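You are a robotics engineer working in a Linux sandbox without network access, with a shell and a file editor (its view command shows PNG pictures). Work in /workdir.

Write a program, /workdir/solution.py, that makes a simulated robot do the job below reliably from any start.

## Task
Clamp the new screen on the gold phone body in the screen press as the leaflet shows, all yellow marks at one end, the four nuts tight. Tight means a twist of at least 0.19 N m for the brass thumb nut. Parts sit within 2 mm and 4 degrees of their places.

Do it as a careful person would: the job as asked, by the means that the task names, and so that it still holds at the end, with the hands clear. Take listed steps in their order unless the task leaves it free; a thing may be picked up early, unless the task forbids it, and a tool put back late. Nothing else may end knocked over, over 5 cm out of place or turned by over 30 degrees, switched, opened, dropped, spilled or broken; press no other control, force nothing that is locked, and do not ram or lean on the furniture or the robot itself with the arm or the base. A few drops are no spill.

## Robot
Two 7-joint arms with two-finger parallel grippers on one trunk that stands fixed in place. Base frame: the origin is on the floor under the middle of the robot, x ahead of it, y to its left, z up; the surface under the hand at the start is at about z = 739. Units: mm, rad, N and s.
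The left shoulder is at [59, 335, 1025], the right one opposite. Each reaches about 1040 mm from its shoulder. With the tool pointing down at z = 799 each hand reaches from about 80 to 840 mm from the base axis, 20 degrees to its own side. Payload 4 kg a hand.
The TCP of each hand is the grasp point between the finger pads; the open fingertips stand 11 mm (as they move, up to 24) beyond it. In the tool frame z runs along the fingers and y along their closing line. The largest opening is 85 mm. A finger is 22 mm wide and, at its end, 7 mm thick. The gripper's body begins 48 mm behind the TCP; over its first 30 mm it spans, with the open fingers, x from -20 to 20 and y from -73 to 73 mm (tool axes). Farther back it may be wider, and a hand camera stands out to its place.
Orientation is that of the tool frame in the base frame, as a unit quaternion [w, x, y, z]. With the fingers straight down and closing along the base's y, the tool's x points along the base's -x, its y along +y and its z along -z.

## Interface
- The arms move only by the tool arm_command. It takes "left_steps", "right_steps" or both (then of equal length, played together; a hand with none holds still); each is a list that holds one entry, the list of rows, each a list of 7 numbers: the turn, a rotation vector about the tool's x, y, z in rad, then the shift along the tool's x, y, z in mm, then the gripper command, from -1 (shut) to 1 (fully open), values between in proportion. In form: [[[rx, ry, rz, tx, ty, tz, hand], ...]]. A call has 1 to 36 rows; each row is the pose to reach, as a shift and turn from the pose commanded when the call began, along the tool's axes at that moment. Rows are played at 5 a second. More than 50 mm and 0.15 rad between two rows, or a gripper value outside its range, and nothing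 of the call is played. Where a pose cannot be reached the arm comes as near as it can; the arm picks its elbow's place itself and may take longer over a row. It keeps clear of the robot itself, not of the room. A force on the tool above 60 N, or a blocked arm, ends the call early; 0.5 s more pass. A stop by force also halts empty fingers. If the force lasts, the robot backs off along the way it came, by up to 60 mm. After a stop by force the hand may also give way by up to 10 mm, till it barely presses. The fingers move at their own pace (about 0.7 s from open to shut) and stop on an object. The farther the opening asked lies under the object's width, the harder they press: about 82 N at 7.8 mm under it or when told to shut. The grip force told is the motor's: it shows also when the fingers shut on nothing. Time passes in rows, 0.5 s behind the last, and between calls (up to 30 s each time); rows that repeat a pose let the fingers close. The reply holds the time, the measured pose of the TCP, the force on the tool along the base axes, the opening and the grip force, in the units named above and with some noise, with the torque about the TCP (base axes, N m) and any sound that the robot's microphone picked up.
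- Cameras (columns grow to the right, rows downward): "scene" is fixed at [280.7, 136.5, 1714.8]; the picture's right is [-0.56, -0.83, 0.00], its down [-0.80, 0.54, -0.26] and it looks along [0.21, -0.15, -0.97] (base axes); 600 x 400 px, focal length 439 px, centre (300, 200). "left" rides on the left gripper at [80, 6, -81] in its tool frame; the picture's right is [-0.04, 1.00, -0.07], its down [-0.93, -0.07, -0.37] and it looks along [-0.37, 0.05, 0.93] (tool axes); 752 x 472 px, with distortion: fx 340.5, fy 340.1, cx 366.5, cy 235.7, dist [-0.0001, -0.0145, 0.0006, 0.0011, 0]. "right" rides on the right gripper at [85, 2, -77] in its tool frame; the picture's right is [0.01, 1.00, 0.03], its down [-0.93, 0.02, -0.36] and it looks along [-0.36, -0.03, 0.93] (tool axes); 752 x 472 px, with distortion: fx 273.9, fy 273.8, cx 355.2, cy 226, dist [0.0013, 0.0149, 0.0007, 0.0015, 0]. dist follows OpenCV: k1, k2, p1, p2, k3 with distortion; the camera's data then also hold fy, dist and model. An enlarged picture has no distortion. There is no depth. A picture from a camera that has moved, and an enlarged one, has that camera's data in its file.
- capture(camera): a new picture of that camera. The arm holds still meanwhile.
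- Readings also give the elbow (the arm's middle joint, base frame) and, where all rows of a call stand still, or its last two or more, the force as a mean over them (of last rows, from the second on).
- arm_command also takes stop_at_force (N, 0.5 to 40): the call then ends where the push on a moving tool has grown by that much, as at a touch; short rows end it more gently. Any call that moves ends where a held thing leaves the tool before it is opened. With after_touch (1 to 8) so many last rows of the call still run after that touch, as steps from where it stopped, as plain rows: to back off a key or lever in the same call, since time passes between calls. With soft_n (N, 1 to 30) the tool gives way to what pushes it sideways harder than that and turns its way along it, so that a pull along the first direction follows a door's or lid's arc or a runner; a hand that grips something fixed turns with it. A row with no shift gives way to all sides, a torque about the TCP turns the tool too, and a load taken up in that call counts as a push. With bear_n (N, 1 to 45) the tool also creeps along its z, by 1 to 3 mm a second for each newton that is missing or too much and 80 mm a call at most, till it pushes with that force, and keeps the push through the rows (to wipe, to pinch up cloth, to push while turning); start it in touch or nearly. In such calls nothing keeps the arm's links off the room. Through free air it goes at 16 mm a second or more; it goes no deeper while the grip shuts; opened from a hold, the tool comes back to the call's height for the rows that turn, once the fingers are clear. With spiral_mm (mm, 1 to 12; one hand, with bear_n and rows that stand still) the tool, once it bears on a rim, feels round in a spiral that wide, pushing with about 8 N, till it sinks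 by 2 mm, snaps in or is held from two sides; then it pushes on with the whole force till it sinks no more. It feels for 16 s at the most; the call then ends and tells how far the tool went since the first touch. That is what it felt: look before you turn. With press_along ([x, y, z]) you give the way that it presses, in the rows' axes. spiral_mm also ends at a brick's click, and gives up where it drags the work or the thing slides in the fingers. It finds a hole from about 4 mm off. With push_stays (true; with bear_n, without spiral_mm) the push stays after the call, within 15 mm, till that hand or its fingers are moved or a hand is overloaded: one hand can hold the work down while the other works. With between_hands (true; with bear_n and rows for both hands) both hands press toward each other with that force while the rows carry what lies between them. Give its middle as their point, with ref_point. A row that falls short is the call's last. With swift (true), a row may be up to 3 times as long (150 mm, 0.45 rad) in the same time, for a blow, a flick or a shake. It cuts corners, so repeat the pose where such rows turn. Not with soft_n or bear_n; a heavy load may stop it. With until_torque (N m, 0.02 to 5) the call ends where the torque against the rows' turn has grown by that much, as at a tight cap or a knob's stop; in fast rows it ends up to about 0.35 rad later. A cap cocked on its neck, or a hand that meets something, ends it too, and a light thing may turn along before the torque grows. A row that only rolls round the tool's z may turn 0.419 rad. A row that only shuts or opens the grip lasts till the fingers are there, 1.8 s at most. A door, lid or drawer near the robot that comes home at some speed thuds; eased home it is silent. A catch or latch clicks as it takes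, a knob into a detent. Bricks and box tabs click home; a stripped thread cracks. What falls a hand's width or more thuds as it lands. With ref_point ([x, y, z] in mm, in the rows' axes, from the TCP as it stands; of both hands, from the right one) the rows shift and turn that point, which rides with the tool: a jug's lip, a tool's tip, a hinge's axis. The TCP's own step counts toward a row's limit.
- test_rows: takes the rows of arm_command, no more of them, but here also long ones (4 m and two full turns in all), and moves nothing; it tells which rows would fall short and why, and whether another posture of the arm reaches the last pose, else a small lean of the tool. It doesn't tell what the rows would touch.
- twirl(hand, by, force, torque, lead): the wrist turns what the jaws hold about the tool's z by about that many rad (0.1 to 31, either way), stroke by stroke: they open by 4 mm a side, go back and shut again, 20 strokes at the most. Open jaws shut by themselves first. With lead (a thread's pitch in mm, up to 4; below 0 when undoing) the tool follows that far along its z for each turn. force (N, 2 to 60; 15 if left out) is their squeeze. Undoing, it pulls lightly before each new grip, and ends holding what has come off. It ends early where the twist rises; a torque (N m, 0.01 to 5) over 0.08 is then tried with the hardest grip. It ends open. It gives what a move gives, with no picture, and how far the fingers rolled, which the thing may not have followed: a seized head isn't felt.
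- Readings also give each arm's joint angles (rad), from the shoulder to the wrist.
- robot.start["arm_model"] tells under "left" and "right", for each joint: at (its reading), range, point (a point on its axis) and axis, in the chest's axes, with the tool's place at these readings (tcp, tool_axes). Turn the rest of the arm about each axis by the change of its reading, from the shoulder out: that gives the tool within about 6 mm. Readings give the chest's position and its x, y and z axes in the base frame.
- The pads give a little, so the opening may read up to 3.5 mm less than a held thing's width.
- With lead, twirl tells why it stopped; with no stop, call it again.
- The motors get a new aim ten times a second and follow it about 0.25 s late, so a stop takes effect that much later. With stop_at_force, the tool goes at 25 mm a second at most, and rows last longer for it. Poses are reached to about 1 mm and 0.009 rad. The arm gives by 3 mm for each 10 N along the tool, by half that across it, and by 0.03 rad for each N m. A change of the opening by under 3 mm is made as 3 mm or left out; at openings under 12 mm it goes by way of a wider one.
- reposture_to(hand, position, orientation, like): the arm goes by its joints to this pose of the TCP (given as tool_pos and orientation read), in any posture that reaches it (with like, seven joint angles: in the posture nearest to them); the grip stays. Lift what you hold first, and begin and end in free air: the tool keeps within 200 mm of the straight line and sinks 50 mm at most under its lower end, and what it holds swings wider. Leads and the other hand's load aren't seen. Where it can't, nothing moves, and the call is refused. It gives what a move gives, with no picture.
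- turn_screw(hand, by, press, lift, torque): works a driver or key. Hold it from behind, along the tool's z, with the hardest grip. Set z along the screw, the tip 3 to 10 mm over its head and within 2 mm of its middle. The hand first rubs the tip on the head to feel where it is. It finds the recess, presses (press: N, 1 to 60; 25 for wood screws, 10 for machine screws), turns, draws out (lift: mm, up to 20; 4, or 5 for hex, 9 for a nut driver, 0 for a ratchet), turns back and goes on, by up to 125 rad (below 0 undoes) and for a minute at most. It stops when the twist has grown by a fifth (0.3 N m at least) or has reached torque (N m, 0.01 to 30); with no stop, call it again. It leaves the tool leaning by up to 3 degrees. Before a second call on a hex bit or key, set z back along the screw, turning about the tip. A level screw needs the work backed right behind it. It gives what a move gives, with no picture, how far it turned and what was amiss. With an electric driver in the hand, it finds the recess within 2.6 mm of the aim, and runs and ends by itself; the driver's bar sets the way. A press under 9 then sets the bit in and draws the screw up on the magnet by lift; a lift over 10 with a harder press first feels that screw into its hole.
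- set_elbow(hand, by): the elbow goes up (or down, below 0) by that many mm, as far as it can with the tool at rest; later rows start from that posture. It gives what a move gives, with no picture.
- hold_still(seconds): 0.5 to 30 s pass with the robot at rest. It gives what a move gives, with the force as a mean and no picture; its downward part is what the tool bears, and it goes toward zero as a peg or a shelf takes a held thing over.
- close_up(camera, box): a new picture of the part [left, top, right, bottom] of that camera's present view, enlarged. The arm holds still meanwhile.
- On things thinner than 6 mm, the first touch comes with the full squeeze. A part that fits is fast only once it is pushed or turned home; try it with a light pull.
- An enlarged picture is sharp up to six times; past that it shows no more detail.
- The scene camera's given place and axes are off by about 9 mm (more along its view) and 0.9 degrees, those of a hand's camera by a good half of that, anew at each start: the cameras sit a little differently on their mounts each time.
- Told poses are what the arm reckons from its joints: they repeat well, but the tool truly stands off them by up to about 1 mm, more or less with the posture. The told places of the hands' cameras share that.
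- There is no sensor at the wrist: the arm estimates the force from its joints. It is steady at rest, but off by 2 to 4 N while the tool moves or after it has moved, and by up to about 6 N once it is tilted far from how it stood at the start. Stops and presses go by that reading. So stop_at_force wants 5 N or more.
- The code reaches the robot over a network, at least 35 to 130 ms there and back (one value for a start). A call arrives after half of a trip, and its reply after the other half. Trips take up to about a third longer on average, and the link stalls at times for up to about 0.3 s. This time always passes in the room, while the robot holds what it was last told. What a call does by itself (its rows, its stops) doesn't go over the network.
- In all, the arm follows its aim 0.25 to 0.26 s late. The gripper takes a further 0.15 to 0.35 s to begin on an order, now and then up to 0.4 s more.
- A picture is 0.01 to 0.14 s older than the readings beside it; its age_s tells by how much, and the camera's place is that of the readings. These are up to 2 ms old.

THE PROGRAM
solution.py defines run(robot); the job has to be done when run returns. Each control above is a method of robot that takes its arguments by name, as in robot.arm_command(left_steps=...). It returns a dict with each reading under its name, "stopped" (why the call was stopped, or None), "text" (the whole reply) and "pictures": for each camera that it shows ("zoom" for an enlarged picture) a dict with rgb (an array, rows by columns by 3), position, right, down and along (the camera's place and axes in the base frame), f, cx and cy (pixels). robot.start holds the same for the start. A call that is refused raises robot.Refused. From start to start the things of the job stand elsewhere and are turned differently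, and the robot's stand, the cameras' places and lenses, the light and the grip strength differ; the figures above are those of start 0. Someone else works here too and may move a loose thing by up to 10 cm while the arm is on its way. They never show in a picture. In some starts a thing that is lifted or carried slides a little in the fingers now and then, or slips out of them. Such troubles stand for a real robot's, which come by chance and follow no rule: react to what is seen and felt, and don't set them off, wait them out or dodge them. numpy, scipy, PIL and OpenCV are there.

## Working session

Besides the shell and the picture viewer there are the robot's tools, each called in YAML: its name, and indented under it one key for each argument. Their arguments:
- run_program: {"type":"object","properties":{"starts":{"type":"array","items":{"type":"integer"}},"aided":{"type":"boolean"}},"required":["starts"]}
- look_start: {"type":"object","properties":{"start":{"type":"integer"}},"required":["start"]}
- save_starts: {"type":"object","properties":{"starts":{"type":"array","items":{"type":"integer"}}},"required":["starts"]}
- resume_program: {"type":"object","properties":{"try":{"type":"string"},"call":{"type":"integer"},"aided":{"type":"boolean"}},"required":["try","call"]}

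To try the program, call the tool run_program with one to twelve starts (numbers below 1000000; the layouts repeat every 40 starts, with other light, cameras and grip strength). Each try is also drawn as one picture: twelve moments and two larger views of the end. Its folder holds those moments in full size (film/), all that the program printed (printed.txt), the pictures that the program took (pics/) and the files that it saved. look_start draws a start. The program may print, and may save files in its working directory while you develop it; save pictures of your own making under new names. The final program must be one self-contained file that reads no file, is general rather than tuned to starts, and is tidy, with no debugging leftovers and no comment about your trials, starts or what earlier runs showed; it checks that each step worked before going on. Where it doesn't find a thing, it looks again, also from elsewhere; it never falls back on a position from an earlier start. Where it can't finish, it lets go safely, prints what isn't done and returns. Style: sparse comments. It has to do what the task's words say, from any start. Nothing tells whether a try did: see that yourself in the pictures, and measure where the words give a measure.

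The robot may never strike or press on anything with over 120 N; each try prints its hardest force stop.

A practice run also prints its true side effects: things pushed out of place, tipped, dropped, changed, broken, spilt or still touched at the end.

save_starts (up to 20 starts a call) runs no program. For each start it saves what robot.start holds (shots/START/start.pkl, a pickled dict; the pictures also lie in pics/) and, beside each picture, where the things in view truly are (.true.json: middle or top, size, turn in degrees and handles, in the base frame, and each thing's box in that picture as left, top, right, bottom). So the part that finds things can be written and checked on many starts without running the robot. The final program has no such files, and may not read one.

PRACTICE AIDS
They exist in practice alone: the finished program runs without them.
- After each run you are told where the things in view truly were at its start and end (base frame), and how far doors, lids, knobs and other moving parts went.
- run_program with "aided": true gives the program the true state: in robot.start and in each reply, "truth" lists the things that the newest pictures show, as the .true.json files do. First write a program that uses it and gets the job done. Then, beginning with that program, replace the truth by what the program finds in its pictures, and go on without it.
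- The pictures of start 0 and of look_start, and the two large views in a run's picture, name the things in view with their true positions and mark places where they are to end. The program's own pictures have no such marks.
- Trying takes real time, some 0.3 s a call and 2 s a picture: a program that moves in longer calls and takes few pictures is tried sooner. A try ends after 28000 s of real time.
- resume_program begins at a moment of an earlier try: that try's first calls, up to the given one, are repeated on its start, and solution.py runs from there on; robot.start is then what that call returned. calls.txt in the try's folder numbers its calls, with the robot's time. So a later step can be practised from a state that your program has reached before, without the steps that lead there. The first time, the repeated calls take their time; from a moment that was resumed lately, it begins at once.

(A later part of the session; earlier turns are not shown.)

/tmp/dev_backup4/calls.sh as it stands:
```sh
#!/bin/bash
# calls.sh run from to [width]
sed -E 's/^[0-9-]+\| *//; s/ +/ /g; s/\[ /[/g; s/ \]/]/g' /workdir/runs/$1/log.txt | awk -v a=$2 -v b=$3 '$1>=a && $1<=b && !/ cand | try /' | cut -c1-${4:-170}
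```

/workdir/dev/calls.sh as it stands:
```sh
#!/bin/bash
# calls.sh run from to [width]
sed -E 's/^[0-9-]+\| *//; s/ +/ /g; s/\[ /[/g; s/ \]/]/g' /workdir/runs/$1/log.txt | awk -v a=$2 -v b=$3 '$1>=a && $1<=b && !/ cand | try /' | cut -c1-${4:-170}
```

```bash
cd /workdir && dev/calls.sh 020_start14 188 196 200; echo; dev/calls.sh 020_start14 380 420 200 | grep -v "  press"
```

```text
188 354.2 move right 2 err [0.23 0.26 1.3] [0.06 0.25 -0.09] F [0.2 -0.9 -1.] open 24.8 T 0.10 roll 151/150 
189 354.2 sight nut 0.97 c0.87 [0.16 0.08 -0.08] [0.23 -0.11 -0.] 
190 356.3 move right 7 err [-0.27 0.12 3.75] [-0.07 -0.01 -0.06] F [-1.2 -1.5 6.2] open 24.8 T 0.07 roll 151/150 
190 356.3 down nut [-0.27 0.12 -2.25] [-1.2 -1.5 6.2]
191 361.2 move right 22 err [0.26 0.35 1.7] [-0.17 0.12 0.01] F [1.3 0.5 2.7] open 24.8 T -0.01 roll 281/285 
192 363.2 move right 7 err [0.32 0.25 1.5] [-0.17 0.14 0.03] F [-0.9 -0.9 2.7] open 24.8 T 0.00 roll 332/337 
193 363.9 move right 1 err [0. 0. 0.] [-0. 0. 0.] F [-0.1 -0.9 1.8] open 24.8 T -0.01 roll 332/337 
194 365.7 move right 6 err [0. -0.1 -8.] [0. 0. -0.15] F [0. -1. -2.2] open 24.8 T -0.02 roll 331/337 ["stopped in row 6 (right hand): the force on the tool changed by as much as was asked; the comman
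194 365.7 pulled 0.00 [0. -1. -2.2] height 4.76
195 366.9 move right 1 err [0.1 0. 0.2] [-0. -0. 0.] F [0. -1.4 -0.7] open 34.0 T -0.02 roll 331/337 
195 366.9 arc 322.50 0.00
196 368.2 move right 4 err [0.4 0.06 0.76] [-0.11 -0.04 0.33] F [0.3 -1.8 -0.4] open 34.0 T -0.10 roll 332/338 

380 855.3 move left 16 err [0.62 -0.53 -0.12] [0.11 -0.05 -0.09] F [-1.4 -0.2 0.8] open 35.6 T -0.02 roll 200/214 
381 856.5 move left 1 err [0.44 -0.27 0.31] [0.08 -0.03 -0.06] F [-1.4 -0.1 0.8] open 24.0 T -0.02 roll 200/214 
381 856.5 gripped nut 24.3 24.0 [-1.4 -0.1 0.8] [0.62 -0.43 0.28]
382 857.8 move left 4 err [0.01 0.01 0.02] [0.05 -0.02 -0.04] F [-0.9 -0.2 0.] open 24.0 T -0.30 roll 201/214 
383 859.2 move left 4 err [0.8 0.41 0.3] [0.04 -0.02 -0.03] F [-1.3 -0.5 -0.8] open 24.0 T -0.23 roll 202/214 
384 861.9 move left 10 err [-0.16 0.08 0.73] [-0.04 -0.08 -0.08] F [-0.8 0.3 0.] open 24.0 T -0.26 roll 232/241 
385 861.9 sight nut 0.89 c1.00 [0.77 -0.96 -1.67] [0. -1.1 -0.] 
385 861.9 press 0.85 [0.21 0.29 0.46] -0.01
386 863.1 move left 2 err [-0.26 0.16 0.22] [-0.06 -0.06 0.31] F [-1.3 -0.3 0.4] open 24.0 T -0.11 roll 232/241 
387 863.1 sight nut 0.96 c1.00 [-0.43 0.45 0.09] [0.06 0.02 -0.01] 
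388 865.2 move left 7 err [-1.35 -0.21 4.45] [-0.12 -0.33 0.28] F [-3.8 1.2 6.1] open 23.2 T -0.08 roll 231/241 
388 865.2 down nut [-1.35 -0.21 -1.55] [-3.8 1.2 6.1]
389 870.1 move left 22 err [0.66 1.97 2.01] [-0.28 -0.23 0.13] F [-2.7 2.7 5.1] open 23.2 T -0.15 roll 110/106 
390 872.1 move left 7 err [1.39 0.86 1.9] [0.19 -0.51 0.09] F [1.6 -0.2 2.5] open 23.2 T -0.05 roll 62/53 
391 872.8 move left 1 err [-0.1 0.1 0.] [-0.09 -0.13 0.] F [1.2 -0.9 1.3] open 23.2 T -0.08 roll 62/53 
392 874.6 move left 6 err [-0.37 -0.13 -0.9] [-0.11 0.13 -0.] F [-1.5 -0.5 0.6] open 23.2 T -0.20 roll 62/53 
392 874.6 RETRY nut the thread did not take it
393 875.9 move left 4 err [-0.46 0.41 -0.14] [-0.07 0.09 -0.] F [-1.9 0. 0.6] open 23.2 T -0.20 roll 62/53 
394 877.7 move left 6 err [0.33 0.45 0.23] [0.1 0.24 0.44] F [-1.1 -0.5 -1.3] open 23.2 T -0.17 roll 73/61 
395 880.8 move left 13 err [-0.67 0.45 -0.36] [0.1 0.24 -0.06] F [-0.3 0.4 0.] open 23.2 T -0.09 roll 75/61 
396 883.5 move left 10 err [0.33 0.15 6.14] [0.1 0.24 -0.06] F [-0.9 0.8 2.2] open 23.2 T -0.16 roll 75/61 ["stopped in row 10 (left hand): the force on the tool changed by as much as was asked; the c
396 883.5 down nut [0.33 0.15 0.14] [-0.9 0.8 2.2]
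397 884.6 move left 1 err [0. 0. -0.1] [0. 0. 0.] F [-0.4 0.5 1.5] open 30.8 T -0.16 roll 75/61 
398 886.7 move left 7 err [-0.18 -0.41 0.42] [0. 0. 0.] F [-2. -0.8 -1.5] open 30.8 T -0.21 roll 74/61 
399 888.9 move left 8 err [-0.61 -0.43 -0.66] [-0.32 -0.56 -0.07] F [-1.5 -0.5 0.3] open 85.2 T -0.22 roll 45/35 
401 891.3 move left 9 err [-0.43 -0.23 0.48] [-0.06 0.07 -0.04] F [-0.9 1.1 -0.3] open 85.2 T -0.16 roll 78/67 
403 894.7 move left 14 err [-0.77 0.21 -0.28] [0.01 -0.31 0.04] F [-1. -1.3 0.1] open 85.2 T -0.24 roll 134/134 
404 894.7 inspect nut (-79.3 -145.7 -4.6 y-179.4 s0.3) 3 0.89 (-78.4 -147.8 -4.6 y-13.2 s1.7) 
404 894.7 plan nut ways_to_seat 1.6 left w 24/35 [0. 0. 13.03] tilt 2 lean 0 roll 137 | tilt 0 lean -0 roll 211 | (-31.1 -46.6 50.0 y60.0 s0.0)
405 906.3 move left 6 err [-0.59 -0.61 0.02] [0.21 -0.18 0.32] F [0. -0.2 0.5] open 35.2 T -0.08 roll 139/138 
406 906.3 locate nut (-78.2 -147.9 -4.9 y-13.3 s1.4) 0.99 c1.00 [0.22 -0.03 -0.25] [-0.18 0.28 -0.01] 
407 910.3 move left 17 err [0.27 -0.32 -0.07] [0.1 -0.04 -0.27] F [-0.9 -1.8 1.6] open 35.2 T -0.07 roll 140/138 
408 911.6 move left 1 err [0.29 -0.32 0.05] [0.07 -0.03 -0.19] F [-0.6 -1.4 1.7] open 24.8 T -0.08 roll 140/138 
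408 911.6 gripped nut 24.3 24.8 [-0.6 -1.4 1.7] [0.37 -0.42 0.03]
409 913.0 move left 4 err [-0.3 -0.13 -0.16] [0.19 0.17 -0.13] F [-0.3 -0.1 0.3] open 24.8 T -0.25 roll 140/138 
410 914.3 move left 4 err [-0.11 0.51 0.13] [-0.01 -0.07 -0.09] F [-1.7 0.5 -0.2] open 24.8 T -0.20 roll 140/138 
411 917.5 move left 13 err [-0.15 -0.02 -0.07] [-0.07 -0.01 0.16] F [-1.7 -0.6 -1.3] open 24.8 T -0.18 roll 203/211 
412 917.5 sight nut 0.96 c1.00 [-1.17 -0.87 -1.34] [-0.94 1.65 0.03] 
412 917.5 press 0.84 [-0.56 -0.05 0.19] -0.12
413 918.6 move left 2 err [0.08 0.32 -0.32] [-0.26 -0.1 -0.01] F [-1.6 -0.3 -0.8] open 24.8 T -0.13 roll 203/211 
414 918.6 sight nut 0.98 c1.00 [0.59 0.52 0.85] [0.24 -0.17 -0.] 
415 920.6 move left 7 err [-0.58 0.03 3.07] [-0.17 -0.09 -0.15] F [-4.3 1.8 5.6] open 24.4 T -0.14 roll 203/212 
415 920.6 down nut [-0.58 0.03 -2.93] [-4.3 1.8 5.6]
416 925.7 move left 22 err [1.23 0.54 1.61] [0.03 -0.2 -0.05] F [-0.7 2.7 3.4] open 24.4 T -0.18 roll 80/75 
417 928.4 move left 7 err [1.41 -0.2 1.5] [0.25 -0.14 0.17] F [1. 0.4 3.2] open 24.4 T -0.28 roll 33/22 
418 929.2 move left 1 err [0. 0. 0.] [0.11 -0.12 0.] F [1. 0.2 2.8] open 24.4 T -0.30 roll 33/22 
419 930.9 move left 6 err [-0.1 -0. -8.] [0.07 -0.09 0.] F [2. -0.3 1.1] open 24.4 T -0.30 roll 33/22 ["stopped in row 6 (left hand): the force on the tool changed by as much as was asked; the command
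419 930.9 pulled 0.00 [2. -0.3 1.1] height 4.08
420 932.1 move left 1 err [-1.3 -0.8 -0.1] [0.02 0.23 -0.] F [-1.6 -0.7 0.6] open 33.2 T -0.22 roll 33/22 
420 932.1 arc 322.50 0.00
```

```bash
cd /workdir && dev/calls.sh 020_start9 328 520 170 | grep -E 'plan|down|arc|stroke|twist|tight|press' | awk '/twist/{l=$0;next} /tight/{print "    " l; l=""; next} {print}' | sed 's/: the torque grew by the amoun[t]*//' | cut -c1-130; dev/calls.sh 020_start9 340 362 130
```

```text
    
330 702.0 press 0.85 [0.31 -0.09 0.29] -0.14
330 702.0 plan nut ways_to_seat 6.1 right w 27/37 [-1.46 -2.54 12.77] tilt 7 lean -0 roll 218 | tilt 7 lean -0 roll 216 | (-34.6 5
339 722.4 press 0.86 [-0.7 0.05 0.02] 0.48
342 725.5 down nut [0.04 0.77 0.6] [0.6 3.6 -1.7]
346 735.0 arc 150.00 12.00
350 744.2 stroke 22.50 142.50 stopped in row 5 (right hand) 26.8 [-0.2 -0.1 0.5] -0.13 
    362 756.3 twist [0. -0.02 0.06 -0.21 0.04 -0.11 -0.22 0.01 0.06 -0.05 -0.28 -0.14] [26.8 26.8 26.8 26. 26. 26. 26. 26. 26. 26.
367 769.7 stroke 142.50 285.00 26.0 [-1.4 1.3 0.2] 0.07 
371 781.6 stroke 142.50 427.50 26.8 [-0.3 -0.3 -0.2] 0.15 
375 791.5 stroke 37.50 465.00 stopped in row 6 (right hand) 27.6 [-1.8 0.6 -0.5] -0.04 
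    380 796.2 twist [0. -0.15 -0.25 -0. -0.19] [27.6 27.6 27.6 27.6 27.6] -0.08 base 0.02
385 809.8 stroke 142.50 607.50 27.6 [2.3 1.7 -0.3] 0.03 
389 823.0 stroke 142.50 750.00 26.8 [2. 0.8 -0.2] 0.23 
393 835.9 stroke 112.50 862.50 stopped in row 16 (right hand) 26.0 [0.1 -1. 1.2] 0.14 
    399 842.2 twist [0. 0.05 0.09 0.2 0.23 0.15] [26. 26. 26. 26. 26. 26.] 0.21 base 0.02
404 855.3 stroke 112.50 975.00 stopped in row 16 (right hand) 26.8 [0. -0.7 0.4] 0.18 
    409 860.5 twist [0. 0.11 -0.03 -0.07 0.07] [26.8 26.8 26.8 26.8 26.8] 0.05 base 0.03
414 873.4 stroke 75.00 1050.00 stopped in row 12 (right hand) 26.8 [-1. 0. 0.6] 0.04 
    419 878.5 twist [0. -0.04 0.09 0.15 0.1] [26.8 26.8 26.8 26.8 26.8] 0.13 base 0.02
424 892.5 stroke 142.50 1192.50 stopped in row 19 (right hand) 27.6 [-0.1 -0.6 0.3] -0.04 
    
429 906.2 stroke 97.50 1290.00 stopped in row 14 (right hand) 28.0 [-1.1 -0.9 0.3] 0.09 
    434 910.9 twist [0. -0.04 0.16 -0.03 0.13] [28. 28. 28. 28. 28.] 0.07 base 0.02
439 924.6 stroke 105.00 1395.00 stopped in row 15 (right hand) 26.8 [-1.2 -0.2 0.6] 0.00 
    446 931.8 twist [0. 0.02 0.15 0.09 0.24 -0.01 0.15] [26.8 26.8 26.8 26.8 26.8 26.8 26.8] 0.16 base 0.01
451 946.5 stroke 142.50 1537.50 27.2 [-1.5 0.4 -1.6] -0.06 
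455 958.3 stroke 60.00 1597.50 stopped in row 9 (right hand) 27.6 [0.9 -2.1 1.4] 0.21 
    460 963.1 twist [0. 0.22 0.05 0.19 0.04] [27.6 27.6 27.6 27.6 27.6] 0.13 base 0.01
465 974.5 stroke 90.00 1687.50 stopped in row 14 (right hand) 26.8 [-0.7 0.2 -0.7] 0.25 
    470 979.7 twist [0. 0.07 0.15 -0.05 0.17] [26.8 26.8 26.8 26.8 26.8] 0.11 base 0.01
475 989.0 stroke 7.50 1695.00 stopped in row 3 (right hand) 27.6 [-0.5 -0.6 0.2] -0.19 
    480 994.1 twist [0. -0.24 -0.14 0.06 -0.03] [27.6 27.6 27.6 27.6 27.6] 0.01 base 0.00
485 1006.1 stroke 135.00 1830.00 stopped in row 19 (right hand) 28.0 [-0.7 -0.9 -0.4] 0.21 
    
490 1017.4 stroke 52.50 1882.50 stopped in row 9 (right hand) 28.0 [0. -1. 0.3] 0.11 
    495 1022.1 twist [0. 0.13 -0.14 -0.21 -0.02] [28. 28. 28. 28. 28.] 0.06 base 0.00
500 1034.1 stroke 142.50 2025.00 27.2 [0.1 -1.4 -0.6] 0.07 
504 1045.7 stroke 90.00 2115.00 stopped in row 13 (right hand) 27.6 [1.3 -3.1 -0.5] 0.17 
    509 1050.4 twist [0. -0.01 0.06 0.07 0.18] [27.6 27.6 27.6 27.6 27.6] 0.12 base 0.00
514 1061.3 stroke 45.00 2160.00 stopped in row 8 (right hand) 26.0 [-1.8 0.4 0.3] -0.40 
    518 1065.5 twist [0. 0.28 0.38 0.8] [26. 26. 26. 26.] 0.59 base 0.01
340 723.8 move right 3 err [0.97 -0.34 0.42] [0.02 0.11 0.2] F [-0.4 -0.7 -0.2] open 28.0 T 0.08 roll 114/112 
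341 723.8 sight nut 0.98 c1.00 [-0.25 -0.14 0.38] [-0.05 0.07 -0.] 
342 725.5 move right 7 err [0.04 0.77 6.6] [0.13 0.26 0.08] F [0.6 3.6 -1.7] open 26.0 T 0.04 roll 114/112 ["stopped in row 5 (rig
342 725.5 down nut [0.04 0.77 0.6] [0.6 3.6 -1.7]
343 731.2 move right 22 err [-0.37 1.51 1.49] [0.05 0.06 0.02] F [-1.3 3.8 -1.2] open 26.0 T 0.08 roll 251/254 
344 732.0 move right 1 err [0.1 -0.1 0.] [-0.02 0. 0.25] F [-2.8 1.4 -1.3] open 26.0 T 0.07 roll 251/255 
345 733.9 move right 6 err [0.07 -0.07 -8.] [-0.01 0. 0.18] F [-1.8 0.5 -0.5] open 26.0 T 0.03 roll 251/255 ["stopped in row 6 (ri
345 733.9 pulled 0.00 [-1.8 0.5 -0.5] height 7.61
346 735.0 move right 1 err [0.5 -0.8 0.1] [-0.07 0.51 -0.12] F [0. -1. 0.9] open 35.2 T -0.02 roll 252/255 
346 735.0 arc 150.00 12.00
347 736.4 move right 4 err [0.26 -0.34 0.04] [-0.06 -0.09 -0.2] F [-1.2 -0.6 -0.8] open 35.2 T 0.13 roll 254/258 
348 741.0 move right 20 err [0.61 -1.07 0.87] [-0.07 -0.22 -0.12] F [-0.7 -0.3 0.7] open 35.2 T 0.02 roll 108/103 
349 742.4 move right 1 err [0.22 -0.15 -0.09] [-0.13 -0.08 -0.18] F [2.7 1.4 0.4] open 26.8 T -0.21 roll 108/103 
350 744.2 move right 19 err [3.26 -8.64 -0.03] [24.91 0.1 -116.63] F [-0.2 -0.1 0.5] open 26.8 T -0.13 roll 132/125 ['stopped in r
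350 744.2 stroke 22.50 142.50 stopped in row 5 (right hand): the torque grew by the amount 26.8 [-0.2 -0.1 0.5] -0.13 
351 745.5 move right 1 err [0. 0. 0.] [-0.09 -0.07 -0.01] F [-0.3 -0.1 0.] open 26.8 T -0.14 roll 132/125 
352 746.5 move right 2 err [-0.02 0.1 0.3] [-0.06 0.03 -0.1] F [-0.6 0.1 -1.5] open 26.8 T 0.05 roll 138/132 
352 746.5 twist [0. -0.02] [26.8 26.8] -0.01 base 0.07
353 747.5 move right 2 err [-0.15 0.1 0.11] [-0.04 0.11 -0.15] F [-0.3 0.6 1.3] open 26.8 T 0.13 roll 144/138 
353 747.5 twist [0. -0.02 0.06] [26.8 26.8 26.8] 0.02 base 0.07
354 748.4 move right 2 err [0.04 -0.06 0.18] [0.11 0.03 -0.17] F [-0.9 -0.3 0.3] open 26.0 T -0.13 roll 151/145 
354 748.4 twist [0. -0.02 0.06 -0.21] [26.8 26.8 26.8 26.] 0.02 base 0.07
355 749.4 move right 2 err [0.04 -0.02 0.12] [0.13 0.08 0.03] F [-0.4 -0.8 0.6] open 26.0 T 0.12 roll 157/152 
355 749.4 twist [0. -0.02 0.06 -0.21 0.04] [26.8 26.8 26.8 26. 26.] 0.02 base 0.07
356 750.4 move right 2 err [0.01 0.05 -0.01] [0.13 -0.01 -0.1] F [0.2 0.9 0.6] open 26.0 T -0.04 roll 163/159 
356 750.4 twist [0. -0.02 0.06 -0.21 0.04 -0.11] [26.8 26.8 26.8 26. 26. 26.] 0.02 base 0.07
357 751.4 move right 2 err [-0.05 0.16 -0.01] [0.09 -0.04 0.12] F [-0.2 0.2 0.] open 26.0 T -0.14 roll 170/166 
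357 751.4 twist [0. -0.02 0.06 -0.21 0.04 -0.11 -0.22] [26.8 26.8 26.8 26. 26. 26. 26.] 0.02 base 0.07
358 752.4 move right 2 err [-0.23 0.28 -0.01] [0.08 -0.03 0.04] F [0.5 -0.4 0.2] open 26.0 T 0.08 roll 176/173 
358 752.4 twist [0. -0.02 0.06 -0.21 0.04 -0.11 -0.22 0.01] [26.8 26.8 26.8 26. 26. 26. 26. 26.] 0.02 base 0.07
359 753.3 move right 2 err [-0.22 0.23 -0.] [0.19 0.04 -0.02] F [0.3 -0.1 1.5] open 26.0 T 0.13 roll 182/180 
359 753.3 twist [0. -0.02 0.06 -0.21 0.04 -0.11 -0.22 0.01 0.06] [26.8 26.8 26.8 26. 26. 26. 26. 26. 26.] 0.03 base 0.07
360 754.3 move right 2 err [-0.07 0.05 -0.1] [0.05 0.06 -0.04] F [0. -0.8 0.4] open 26.0 T 0.02 roll 188/188 
360 754.3 twist [0. -0.02 0.06 -0.21 0.04 -0.11 -0.22 0.01 0.06 -0.05] [26.8 26.8 26.8 26. 26. 26. 26. 26. 26. 26.] 0.03 base 0.07
361 755.3 move right 2 err [-0.22 0.29 0.03] [0.11 0.02 -0.23] F [0.1 -0.6 0.8] open 26.0 T -0.21 roll 195/195 
361 755.3 twist [0. -0.02 0.06 -0.21 0.04 -0.11 -0.22 0.01 0.06 -0.05 -0.28] [26.8 26.8 26.8 26. 26. 26. 26. 26. 26. 26. 26.] 0.03
362 756.3 move right 2 err [-0.1 0.24 -0.28] [-0.01 0. 0.14] F [-0.7 -0.6 1.9] open 26.0 T -0.06 roll 201/202 
362 756.3 twist [0. -0.02 0.06 -0.21 0.04 -0.11 -0.22 0.01 0.06 -0.05 -0.28 -0.14] [26.8 26.8 26.8 26. 26. 26. 26. 26. 26. 26. 26.
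```

```bash
cd /workdir && ls && wc -l dev/p*.py && cat build.py && cat dev/p1.py
```

```text
build.py
dev
mont.py
pics
runs
shots
solution.py
start0
summ.py
summ2.py
  322 dev/p1.py
  240 dev/p2.py
  176 dev/p3.py
  350 dev/p4.py
  517 dev/p5.py
 1605 total
import sys
src=''.join(open(f'/workdir/dev/p{i}.py').read().rstrip('\n')+'\n\n\n' for i in (1,2,3,4,5)).rstrip('\n')+'\n'
if 'final' in sys.argv:
    import re
    src=''.join(l for l in src.splitlines(True) if not l.rstrip().endswith('# DEV'))
    src=re.sub(r'\n{4,}','\n\n\n',src)
else:
    src+=open('/workdir/dev/dev.py').read()
    for f in sys.argv[1:]: src+=open(f).read()
open('/workdir/solution.py','w').write(src)
compile(src,'solution.py','exec')
print(len(src.splitlines()),'lines')
"""Clamps the new screen on the phone body in the screen press.

Lengths are in mm and angles in degrees; poses are 4 x 4 matrices. The press
frame lies on the middle of its base plate, with the yellow mark at -x; the
room frame stays where that was at first. A part's frame lies on its top face,
with x along its length.
"""
import functools
import itertools
from collections import Counter, namedtuple

import cv2
import numpy as np
from scipy.ndimage import gaussian_filter1d
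from scipy.optimize import least_squares
from scipy.spatial.transform import Rotation


class Retry(Exception):
    """A step went wrong in a way that another attempt may mend."""


class GiveUp(Exception):
    """The job cannot be finished."""


# ---------------------------------------------------------------- geometry

def frame(shift=(0, 0, 0), turn=(0, 0, 0)):
    pose = np.eye(4)
    pose[:3, :3] = cv2.Rodrigues(np.radians(np.array(turn, float)))[0]
    pose[:3, 3] = shift
    return pose


def level(x, y, z, yaw=0):
    return frame((x, y, z), (0, 0, yaw))


def raised(pose, by):
    return frame((0, 0, by)) @ pose


def inv(pose):
    return np.linalg.inv(pose)


def apply(pose, points):
    return np.asarray(points, float) @ pose[:3, :3].T + pose[:3, 3]


def turn_of(pose):
    return Rotation.from_matrix(pose[:3, :3]).as_rotvec(degrees=True)


def heading(pose):
    return np.degrees(np.arctan2(pose[1, 0] - pose[0, 1], pose[0, 0] + pose[1, 1]))


def slant(pose):
    return np.degrees(np.arccos(np.clip(pose[2, 2], -1, 1)))


def norm(vectors):
    return np.linalg.norm(vectors, axis=-1)


def unit(vectors):
    vectors = np.asarray(vectors, float)
    return vectors / np.maximum(norm(vectors), 1e-9)[..., None]


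def prism(corners, bottom, top):
    """A convex solid as 18 half spaces, from an anticlockwise outline."""
    corners = np.array(corners, float)
    along = unit(np.roll(corners, -1, 0) - corners)
    out = np.c_[along[:, 1], -along[:, 0]]
    sides = np.c_[out, np.zeros(len(out)), -(out * corners).sum(1)]
    return np.resize(np.r_[sides, [[0, 0, 1, -top], [0, 0, -1, bottom]]], (18, 4))


def box(xs, ys, zs):
    (x0, x1), (y0, y1) = sorted(xs), sorted(ys)
    return prism([(x0, y0), (x1, y0), (x1, y1), (x0, y1)], *sorted(zs))


def ring(count, radius=1.0):
    angles = (np.arange(count) + 0.5) * 2 * np.pi / count
    return radius * np.c_[np.cos(angles), np.sin(angles)]


def cylinder(x, y, radius, bottom, top):
    return prism(ring(16, radius) + (x, y), bottom, top)


def slab(a, b, radius, height):
    corners = ring(16, radius)
    return prism(corners + np.sign(corners) * (a - radius, b - radius), -height, 0)


def moved(solids, pose):
    return solids @ inv(pose)


NOTHING = np.zeros((0, 18, 4))


def beyond_faces(solids, points):
    return solids[..., :3] @ np.transpose(points) + solids[..., 3:]


def clearance(solids, points):
    return beyond_faces(solids, points).max(1).min()


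def blocked(solids, points, eye, grow=0.0):
    """Which of the sight lines from the points to the eye cross a solid."""
    near = beyond_faces(solids, points) - grow
    change = beyond_faces(solids, [eye]) - grow - near
    change[np.abs(change) < 1e-9] = 1e-9
    crossing = -near / change
    enter = np.where(change < 0, crossing, 0).max(1, initial=0)
    leave = np.where(change > 0, crossing, 1).min(1, initial=1)
    return (enter < leave).any(0)


# ------------------------------------------------------------------ shapes

# The way that the logarithm of a colour changes across an edge, going inward.
ANY, DARK = np.zeros(3), unit((-1, -1, -1))
RED, GREEN, BLUE = unit((2, -1, -1)), unit((-1, 2, -1)), unit((-1, 0, 1))
YELLOW, ORANGE = unit((1, 1, -2)), unit((1, 0, -1))

PIN = np.array([69.5, 24, 10.8])
STUD = np.array([32, 48, 43.6])
SHOULDER = 29.5
BASE_HEIGHT = 13
BOARD_THICKNESS = 5.7
RAIL_HEIGHT = 7.3
CORNERS = list(itertools.product((-1, 1), repeat=2))


def line(start, end, count, cue=ANY):
    """Edge samples: rows of point, direction and colour cue to the left."""
    start, end = np.array(start, float), np.array(end, float)
    share = 0.06 + 0.88 * (np.arange(count)[:, None] + 0.5) / count
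    return np.c_[start + (end - start) * share, np.tile(np.r_[unit(end - start), cue], (count, 1))]


def rectangle(x0, x1, y0, y1, z, cue=ANY, cut=0, pitch=6):
    nx, ny = (max(2, round((size - 2 * cut) / pitch)) for size in (x1 - x0, y1 - y0))
    return np.r_[line((x0 + cut, y0, z), (x1 - cut, y0, z), nx, cue),
                 line((x1, y0 + cut, z), (x1, y1 - cut, z), ny + 2, cue),
                 line((x1 - cut, y1, z), (x0 + cut, y1, z), nx, cue),
                 line((x0, y1 - cut, z), (x0, y0 + cut, z), ny + 2, cue)]


def circle(x, y, z, radius, count, cue=ANY):
    out = ring(count)
    return np.c_[out * radius + (x, y), np.full(count, z), -out[:, 1], out[:, 0],
                 np.zeros(count), np.tile(cue, (count, 1))]


def bore(x, radius, bottom, count):
    return np.r_[circle(x, 0, 0, radius, count, DARK), circle(x, 0, bottom, radius, count, -DARK)]


def rounded(a, b, radius, z):
    arcs = circle(0, 0, z, radius, 12)
    arcs[:, :2] += np.sign(arcs[:, :2]) * (a - radius, b - radius)
    return np.r_[rectangle(-a, a, -b, b, z, cut=radius), arcs]


def grid(xs, ys):
    return np.array(list(itertools.product(xs, ys)), float)


class Shape:
    """A thing's edges, upright rods, solids and coloured patches; a limp one has some give."""

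    def __init__(self, scale, height, edges, solids, rods=(), tint=ANY, patches=(), give=0):
        def sunk(points, depth):
            return scale * np.c_[points, np.full(len(points), -depth)]

        self.height, self.tint, self.give = height * scale, tint, give
        self.edges = np.concatenate(edges) * np.r_[[scale] * 3, [1] * 6]
        self.solids = np.array(solids) * (1, 1, 1, scale)
        self.rods = np.array(rods) * scale
        self.patches = [(colour, sunk(points, tint.any() * height / 3)) for colour, points in patches]
        self.core = np.concatenate([sunk(points, height / 2) for _, points in patches])

    def seen_from(self, eye):
        edges = [self.edges]
        for x, y, radius, bottom, top in self.rods:
            toward = eye[:2] - (x, y)
            cos = min(1, radius / norm(toward))
            toward = unit(toward)
            for side in (-1, 1):
                across = side * np.sqrt(1 - cos ** 2) * np.array([-toward[1], toward[0]])
                rim = (x, y) + radius * (cos * toward + across)
                edges.append(line((*rim, bottom), (*rim, top), 2 + int((top - bottom) / 6)))
        edges = np.concatenate(edges)
        edges = edges[~blocked(self.solids, edges[:, :3], eye, -0.25)]
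        if self.tint.any():
            sight = edges[:, :3] - eye
            left = unit(np.cross(edges[:, 3:6], sight))
            filled = [blocked(self.solids, eye + 2 * (sight + side * left), eye) for side in (0.7, -0.7)]
            edges[:, 6:] += np.outer(filled[0] * 1.0 - filled[1], self.tint)
        return edges


class Assembly:
    """Shapes that move as one, each with its pose."""
    give = 0

    def __init__(self, members):
        self.members = members

    def seen_from(self, eye):
        solids, edges = [moved(shape.solids, pose) for shape, pose in self.members], []
        for index, (shape, pose) in enumerate(self.members):
            own = shape.seen_from(apply(inv(pose), eye))
            own = np.c_[apply(pose, own[:, :3]), own[:, 3:6] @ pose[:3, :3].T, own[:, 6:]]
            others = np.concatenate([NOTHING, *solids[:index], *solids[index + 1:]])
            edges.append(own[~blocked(others, own[:, :3], eye, -0.4)])
        return np.concatenate(edges)


def press_shape(scale):
    edges = [rectangle(-58, 58, -25, 25, 5.35, RED), rectangle(-58, 58, -25, 25, 0, RED),
             rectangle(-90.05, -80, -24, 24, 0, YELLOW, pitch=4)]
    solids = [box((-58, 58), (-25, 25), (-1, 5.3)), box((-92, 92), (-62, 62), (-BASE_HEIGHT, 0))]
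    rods = []
    for corner in CORNERS:
        x, y = STUD[:2] * corner
        edges += [circle(x, y, STUD[2], 1.95, 8), circle(x, y, SHOULDER, 5.05, 10)]
        rods += [(x, y, 5.95, 1, SHOULDER - 1), (x, y, 3, SHOULDER + 3, STUD[2] - 1.5)]
        solids += [cylinder(x, y, 5.95, 0, SHOULDER), cylinder(x, y, 3, 0, STUD[2])]
        x, y = PIN[:2] * corner
        rods.append((x, y, 2.5, 0, 6))
        solids.append(cylinder(x, y, 2.5, 0, PIN[2]))
    return Shape(scale, BASE_HEIGHT, edges, solids, rods,
                 patches=[("red", grid((-48, -24, 0, 24, 48), (-17, 0, 17))),
                          ("yellow", grid([-85], (-16, 0, 16))),
                          ("grey", grid((-70, 70), (-35, 0, 35)))])


def mould_shape(scale):
    end, inner, back, face, tip, foot, wall, top = 37.9, 29.6, -6.9, 7, 24.1, -19.9, 2.1, 4.1
    edges = [line((-end, back, z), (end, back, z), 12) for z in (0, foot)]
    edges += [line((-inner, face, z), (inner, face, z), 10) for z in (wall, foot)]
    solids = [box((-end, end), (back, face), (foot, 0)), box((-end, end), (3.6, face), (foot, 3))]
    for side in (-1, 1):
        a, b = side * end, side * inner
        edges.append(bore(side * PIN[1], 2.98, foot, 14))
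        edges += [line((a, back, z), (a, 3, z), 3) for z in (0, foot)]
        for z in (wall, foot):
            edges += [line((x, face, z), (x, tip, z), 4) for x in (a, b)]
            edges.append(line((a, tip, z), (b, tip, z), 3))
        edges += [line((side * x, face + 1.4, top), (side * x, 22.7, top), 3) for x in (31, 36.45)]
        edges.append(line((side * 31, 22.7, top), (side * 36.45, 22.7, top), 2))
        edges += [line((x, y, foot), (x, y, -1), 4) for x, y in ((a, back), (a, tip), (b, tip))]
        solids += [box((a, b), (3.6, tip), (foot, wall)),
                   box((side * 31, side * 36.45), (4.5, 22.7), (0, top))]
    green = np.r_[grid((-33, -14, 0, 14, 33), (-3, 3)), grid((-34, 34), (11, 16, 21))]
    return Shape(scale, -foot, edges, solids, tint=GREEN, patches=[("green", green)])


def body_shape(scale):
    edges = [rounded(61.9, 29, 9.1, 0), rounded(61.9, 29, 9.1, -6.05),
             rectangle(-57.9, -45.7, -20, 20, -0.1, YELLOW),
             rectangle(-30, 48, -25, 5, -0.8, DARK), rectangle(-44, 48, 8, 25, -1.1, DARK),
             rectangle(49.8, 57, -22, 22, -0.8, DARK)]
    solids = [slab(61.9, 29, 9.1, 6) @ frame((0, 0, 1.4))]
    return Shape(scale, 7.4, edges, solids,
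                 patches=[("yellow", grid([-52], (-14, -7, 0, 7, 14))),
                          ("grey", grid((-20, -10, 30, 40), (-18, -2))),
                          ("light", grid([-37], (-19, -14, -9, 0)))])


def screen_shape(scale):
    edges = [rounded(61.9, 29, 9.1, 0), rounded(61.9, 29, 9.1, -2.7),
             rectangle(-48, 48.2, -25.55, 25.55, 0, DARK), rectangle(-60, -49.9, -18, 18, 0, YELLOW)]
    return Shape(scale, 2.8, edges, [slab(61.9, 29, 9.1, 2.8)],
                 patches=[("yellow", grid([-55], (-12, -6, 0, 6, 12))),
                          ("dark", grid((-40, -34, 0, 38), (-16, 0, 16))),
                          ("light", grid([55], (-18, -10, 10, 18)))])


def foam_shape(scale):
    edges = [rounded(61.3, 28.4, 8.3, z) for z in (0, -5)]
    return Shape(scale, 5, edges, [slab(61.3, 28.4, 8.3, 5)], tint=ORANGE, give=1.7,
                 patches=[("orange", grid((-54, -27, 0, 27, 54), (-22, 0, 22)))])


def plate_shape(scale):
    edges = [rounded(61.2, 28.25, 8.2, z) for z in (-0.2, -7.7)]
    return Shape(scale, 8, edges, [slab(61.2, 28.25, 8.2, 7.7) @ frame((0, 0, 0.2))],
                 patches=[("black", grid((-53, -37, -18, 0, 18, 37, 53), (-19, 0, 19))),
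                          ("plain", grid((-52, -44, -36, -18, 0, 18, 36, 44, 52), (-16, -6, 6, 16)))])


def bar_shape(scale):
    edges = [rectangle(-58.9, 58.9, -9.85, 9.85, z) for z in (-0.1, -7.9)]
    edges += [bore(side * STUD[1], 3.75, -8, 14) for side in (-1, 1)]
    edges += [line((58.9 * i, 9.85 * j, -8), (58.9 * i, 9.85 * j, 0), 2) for i, j in CORNERS]
    return Shape(scale, 8, edges, [box((-58.9, 58.9), (-9.85, 9.85), (-7.9, -0.1))], tint=BLUE,
                 patches=[("blue", grid((-55, -38, -19, 0, 19, 38, 55), (-6, 0, 6)))])


def nut_shape(scale):
    edges = [circle(0, 0, z, 12.8, 50) for z in (0, -10)]
    edges += [circle(0, 0, -14, 6.65, 24), bore(0, 3.32, -14, 24)]
    rods = [(0, 0, 12.87, -10, 0), (0, 0, 6.65, -14, -10)]
    return Shape(scale, 14, edges, [cylinder(*rod) for rod in rods], rods, YELLOW,
                 patches=[("yellow", ring(10, 8.5))])


SHAPES = dict(mould=mould_shape, body=body_shape, screen=screen_shape, foam=foam_shape,
              plate=plate_shape, bar=bar_shape, nut=nut_shape)
```

```bash
cd /workdir && cat dev/p2.py
```

```text
# ------------------------------------------------------------------ vision

def camera_pose(picture):
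    pose = frame(picture["position"])
    u, _, vt = np.linalg.svd(np.c_[picture["right"], picture["down"], picture["along"]])
    pose[:3, :3] = u @ vt
    return pose


class View:
    """An undistorted picture from a hand's camera."""

    def __init__(self, picture, hand):
        rgb = np.ascontiguousarray(picture["rgb"], np.uint8)
        self.focal = picture["f"]
        self.centre = np.array([picture["cx"], picture["cy"]]) - 0.5
        if "dist" in picture:
            ideal = np.array([[self.focal, 0, self.centre[0]], [0, self.focal, self.centre[1]], [0, 0, 1]])
            lens = ideal.copy()
            lens[1, 1] = picture["fy"]
            rgb = cv2.undistort(rgb, lens, np.array(picture["dist"], float), None, ideal)
        self.rgb = cv2.GaussianBlur(rgb.astype(np.float32), (0, 0), 0.7)
        self.grain = max(0.4, np.median(norm(self.rgb[::4, 2::4] - self.rgb[::4, :-2:4])) / 2)
        self.told = camera_pose(picture)
        self.hand = hand
        self.fingers = hand.solids()

    @property
    def pose(self):
        return self.told @ self.hand.camera_fix

    def pixels(self, points):
        """Pixels of points given in the camera's frame."""
        return points[..., :2] / np.maximum(points[..., 2:], 1) * self.focal + self.centre

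    def shows(self, pixels, margin=4):
        size = np.array(self.rgb.shape[1::-1])
        return np.minimum(pixels, size - 1 - pixels).min(-1) > margin

    def colours(self, pixels):
        return cv2.remap(self.rgb, pixels.astype(np.float32), None, cv2.INTER_LINEAR,
                         borderMode=cv2.BORDER_REPLICATE)


def match_edges(view, shape, pose, reach, others):
    """Rows of a model point, the plane of sight of the edge found near it, weight and pixel size."""
    camera = view.pose
    to_camera = inv(camera) @ pose
    edges = shape.seen_from(inv(to_camera)[:3, 3])
    hidden = blocked(np.r_[view.fingers, others], apply(pose, edges[:, :3]), camera[:3, 3], -0.4)
    edges = edges[~hidden & view.shows(view.pixels(apply(to_camera, edges[:, :3])), 8)]
    if len(edges) < 8:
        return np.zeros((0, 9))
    points, cues = apply(to_camera, edges[:, :3]), edges[:, 6:]
    across = unit(np.cross(edges[:, 3:6] @ to_camera[:3, :3].T, points)[:, :2])
    along = np.c_[-across[:, 1], across[:, 0]]
    pixels, pixel_size = view.pixels(points), points[:, 2] / view.focal
    span = np.maximum((reach + shape.give) / pixel_size, 2)
    count = int(np.clip(span.max() / 0.7, 6, 40))
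    steps = np.arange(-count - 2, count + 3) / count
    track = pixels[:, None] + across[:, None] * np.outer(span, steps)[..., None]
    spread = np.maximum(1, span / 8)[:, None, None] * along[:, None]
    profile = np.mean([view.colours(track + k * spread) for k in range(-2, 3)], axis=0)
    coarse = reach > 1.6
    if coarse:
        profile = gaussian_filter1d(profile, count / 14, axis=1)
    slope = (profile[:, 2:] - profile[:, :-2]) * (count / span / 2)[:, None, None]
    contrast = norm(slope)
    relative = slope / (profile[:, 1:-1] + 10)
    agreement = (relative * cues[:, None]).sum(-1)
    cued = cues.any(1)[:, None]
    if coarse:
        strength = np.where(cued, np.maximum(agreement, 0), norm(relative))
    else:
        strength = contrast
    before, middle, after = strength[:, :-2], strength[:, 1:-1], strength[:, 2:]
    peaks = (middle > before) & (middle >= after) & (agreement >= -0.3 * norm(relative))[:, 1:-1]
    merit = peaks * np.where(cued & coarse, middle, np.sqrt(middle)) * np.exp(-steps[2:-2] ** 2)
    best = np.arange(len(edges)), merit.argmax(1)
    curve = np.minimum(before[best] - 2 * middle[best] + after[best], -1e-9)
    offset = steps[2:-2][best[1]] + np.clip((before[best] - after[best]) / curve, -1, 1) / (2 * count)
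    seen = contrast[:, 1:-1][best]
    weight = (merit[best] > 0) * seen ** 2 / (seen ** 2 + (1.5 * view.grain) ** 2)
    if coarse and cued.any():
        weight *= np.where(cued[:, 0], 1, 0.1)
    found = (pixels + across * (offset * span)[:, None] - view.centre) / view.focal
    normals = unit(np.c_[across, -(across * found).sum(1)]) @ camera[:3, :3].T
    return np.c_[edges[:, :3], normals, -normals @ camera[:3, 3], weight, pixel_size]


Fit = namedtuple("Fit", "pose support")
WIDE, NEAR, FINE = (9, 6, 4, 2.5, 1.5, 1), (4, 2.5, 1.5, 1, 0.8), (1.5, 1, 0.8)


def strongest(fits):
    return max(fits, key=lambda fit: fit.support)


def fit_pose(views, shape, guess, slack, reaches=NEAR, others=NOTHING):
    """Moves a shape onto its edges; slack is the doubt about the guess along and about its axes."""
    pose, support = guess, 0
    prior = np.diag(1 / np.array(slack, float) ** 2)
    for reach in reaches:
        rows = np.concatenate([match_edges(view, shape, pose, reach, others) for view in views])
        if len(rows) < 20:
            return Fit(guess, 0)
        points, planes, weight, pixel_size = rows[:, :3], rows[:, 3:7], rows[:, 7], rows[:, 8]
        noise = np.maximum((reach + shape.give) / 4, pixel_size / 2)
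        for _ in range(4):
            local = planes @ pose
            miss = (local[:, :3] * points).sum(1) + local[:, 3]
            slopes = np.c_[local[:, :3], np.radians(np.cross(points, local[:, :3]))]
            weighted = slopes.T * (weight / (noise ** 2 + miss ** 2) / 2)
            drift = inv(guess) @ pose
            step = np.linalg.solve(weighted @ slopes + prior,
                                   -weighted @ miss - prior @ np.r_[drift[:3, 3], turn_of(drift)])
            pose = pose @ frame(step[:3], step[3:])
        support = np.mean((np.abs(miss) < 1.75 * noise) & (weight > 0.5))
    return Fit(pose, support)


def best_fit(view, shape, guesses, slack, others, reaches=NEAR):
    """The fit from the first guess, unless a wider search gives a clearly better one."""
    first = fit_pose([view], shape, guesses[0], slack, reaches, others)
    if first.support > 0.92:
        return first
    rival = strongest(fit_pose([view], shape, guess, slack, NEAR, others) for guess in guesses)
    return rival if rival.support > first.support + 0.08 else first


def ramp(values, zero, one):
    return np.clip((values - zero) / (one - zero), 0, 1)


def tones(rgb):
    """Red over green, green over blue, and brightness, all as logarithms."""
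    return np.log(rgb + 6) @ np.array([[1, 0, 1 / 3], [-1, 1, 1 / 3], [0, -1, 1 / 3]])


def white_point(rgb):
    warm, sunny, light = tones(rgb[::6, ::6].reshape(-1, 3)).T
    return np.array([np.median(warm), np.median(sunny), np.percentile(light, 70)])


def colour_maps(rgb, white):
    warm, sunny, light = np.moveaxis(tones(rgb) - white, 2, 0)
    grey = ramp(np.hypot(warm, sunny), 0.35, 0.15)
    local = light - cv2.blur(light, (25, 25))
    yellow = ramp(sunny, 0.25, 0.5) * ramp(warm, 0.52, 0.38) * ramp(warm, -0.2, 0)
    return dict(grey=grey, black=grey * ramp(light, 0, -0.4),
                light=ramp(local, -0.1, 0.15), dark=ramp(local, 0.3, 0.05),
                yellow=cv2.dilate(yellow, np.ones((3, 3))), red=ramp(warm, 0.2, 0.4),
                orange=ramp(warm, 0.28, 0.42) * ramp(sunny, 0.3, 0.55),
                green=ramp(warm, -0.15, -0.35) * ramp(sunny, 0.1, 0.25),
                blue=ramp(warm, -0.1, -0.3) * ramp(sunny, -0.05, -0.2))


def colour_share(view, shape, pose, others):
    """How much of a shape's main patch of colour is seen where the pose puts it."""
    colour, points = shape.patches[0]
    points = apply(pose, points)
    pixels = view.pixels(apply(inv(view.pose), points))
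    seen = view.shows(pixels) & ~blocked(np.r_[view.fingers, others], points, view.pose[:3, 3])
    rgb = view.colours(pixels[None])
    return colour_maps(rgb, view.hand.white)[colour][0, seen].sum() / max(seen.sum(), 1)


class TopView:
    """A picture laid flat on a level plane, as maps of colours and of edge directions."""
    CELL, DIRECTIONS, BORDER = 1.5, 12, 80

    def __init__(self, view, plane, half_size, ignored=NOTHING):
        eye = view.pose[:3, 3]
        self.plane, self.eye = plane, apply(inv(plane), eye)
        self.xs, self.ys = (np.arange(-half, half, self.CELL) for half in half_size)
        x, y = np.meshgrid(self.xs, self.ys)
        points = apply(plane, np.dstack([x, y, 0 * x]))
        pixels = view.pixels(apply(inv(view.pose), points))
        sparse = points[2::5, 2::5]
        hidden = blocked(np.r_[view.fingers, ignored], 2 * sparse.reshape(-1, 3) - eye, eye, 2)
        hidden = cv2.resize(hidden.reshape(sparse.shape[:2]).astype(np.float32), x.shape[::-1]) > 0
        seen = view.shows(pixels) & ~hidden
        rgb = view.colours(pixels)
        maps = {**colour_maps(rgb, view.hand.white), **self.edge_maps(np.log(rgb + 6))}
        self.maps = {key: np.pad(np.where(seen, values, 0.3).astype(np.float32), self.BORDER)
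                     for key, values in maps.items()}

    def edge_maps(self, logs):
        dx, dy = (cv2.Sobel(logs, cv2.CV_32F, *order) / 8 for order in ((1, 0), (0, 1)))
        cos, sin = (dx * dx - dy * dy).sum(2), (2 * dx * dy).sum(2)
        power = np.hypot(cos, sin) + 1e-12
        strength = power / (power + max(0.03 ** 2, 9 * np.median(power)))
        maps = dict(plain=ramp(cv2.dilate(np.sqrt(power), np.ones((5, 5))), 0.2, 0.08))
        for index in range(self.DIRECTIONS):
            angle = 2 * np.pi * index / self.DIRECTIONS
            aligned = strength * ramp(-(cos * np.cos(angle) + sin * np.sin(angle)) / power, 0.7, 0.95)
            maps[index] = cv2.GaussianBlur(cv2.dilate(aligned, np.ones((3, 3))), (0, 0), 0.8)
        return maps

    def mean_at(self, keys, offsets):
        total = np.zeros((len(self.ys), len(self.xs)), np.float32)
        cells = np.clip(np.round(offsets / self.CELL).astype(int) + self.BORDER, 0, 2 * self.BORDER)
        for key, (x, y) in zip(keys, cells.tolist()):
            total += self.maps[key][y:y + len(self.ys), x:x + len(self.xs)]
        return total / len(offsets)

    def scores(self, shape, edges, pose):
        """How well the shape matches at each shift from a pose in the plane's frame."""
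        def flat(points):
            sight = apply(pose, points) - self.eye
            return self.eye[:2] - sight[:, :2] * self.eye[2] / sight[:, 2:]

        spots = flat(edges[:, :3])
        dx, dy = (flat(edges[:, :3] + edges[:, 3:6]) - spots).T
        keys = np.round(np.arctan2(dy, dx) / np.pi * self.DIRECTIONS).astype(int) % self.DIRECTIONS
        scores = self.mean_at(keys.tolist(), spots)
        for colour, points in shape.patches:
            scores *= self.mean_at(itertools.repeat(colour), flat(points))
        return scores

    def find_level(self, shape, yaws, count):
        """The best places for a shape whose top lies in the plane, as Fits."""
        edges = shape.edges[np.abs(shape.edges[:, 2]) < 2.4][::2]
        best, best_yaw = np.zeros((2, len(self.ys), len(self.xs)), np.float32)
        for yaw in yaws:
            scores = self.scores(shape, edges, level(0, 0, 0, yaw))
            best_yaw[scores > best] = yaw
            best = np.maximum(best, scores)
        for _ in range(count):
            _, score, _, (x, y) = cv2.minMaxLoc(best)
            if score > 0.15:
                yield Fit(self.plane @ level(self.xs[x], self.ys[y], 0, best_yaw[y, x]), score)
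            cv2.circle(best, (x, y), 12, 0, -1)

    def find_tumbled(self, shape, attitude):
        """The best place for a shape in that attitude with its middle in the plane, as a Fit."""
        pose, edges = attitude @ frame((0, 0, shape.height / 2)), shape.edges[::2]
        edges = edges[~blocked(shape.solids, edges[:, :3], apply(inv(pose), self.eye), -0.25)]
        _, score, _, (x, y) = cv2.minMaxLoc(self.scores(shape, edges, pose))
        return Fit(self.plane @ level(self.xs[x], self.ys[y], 0) @ pose, score)
```

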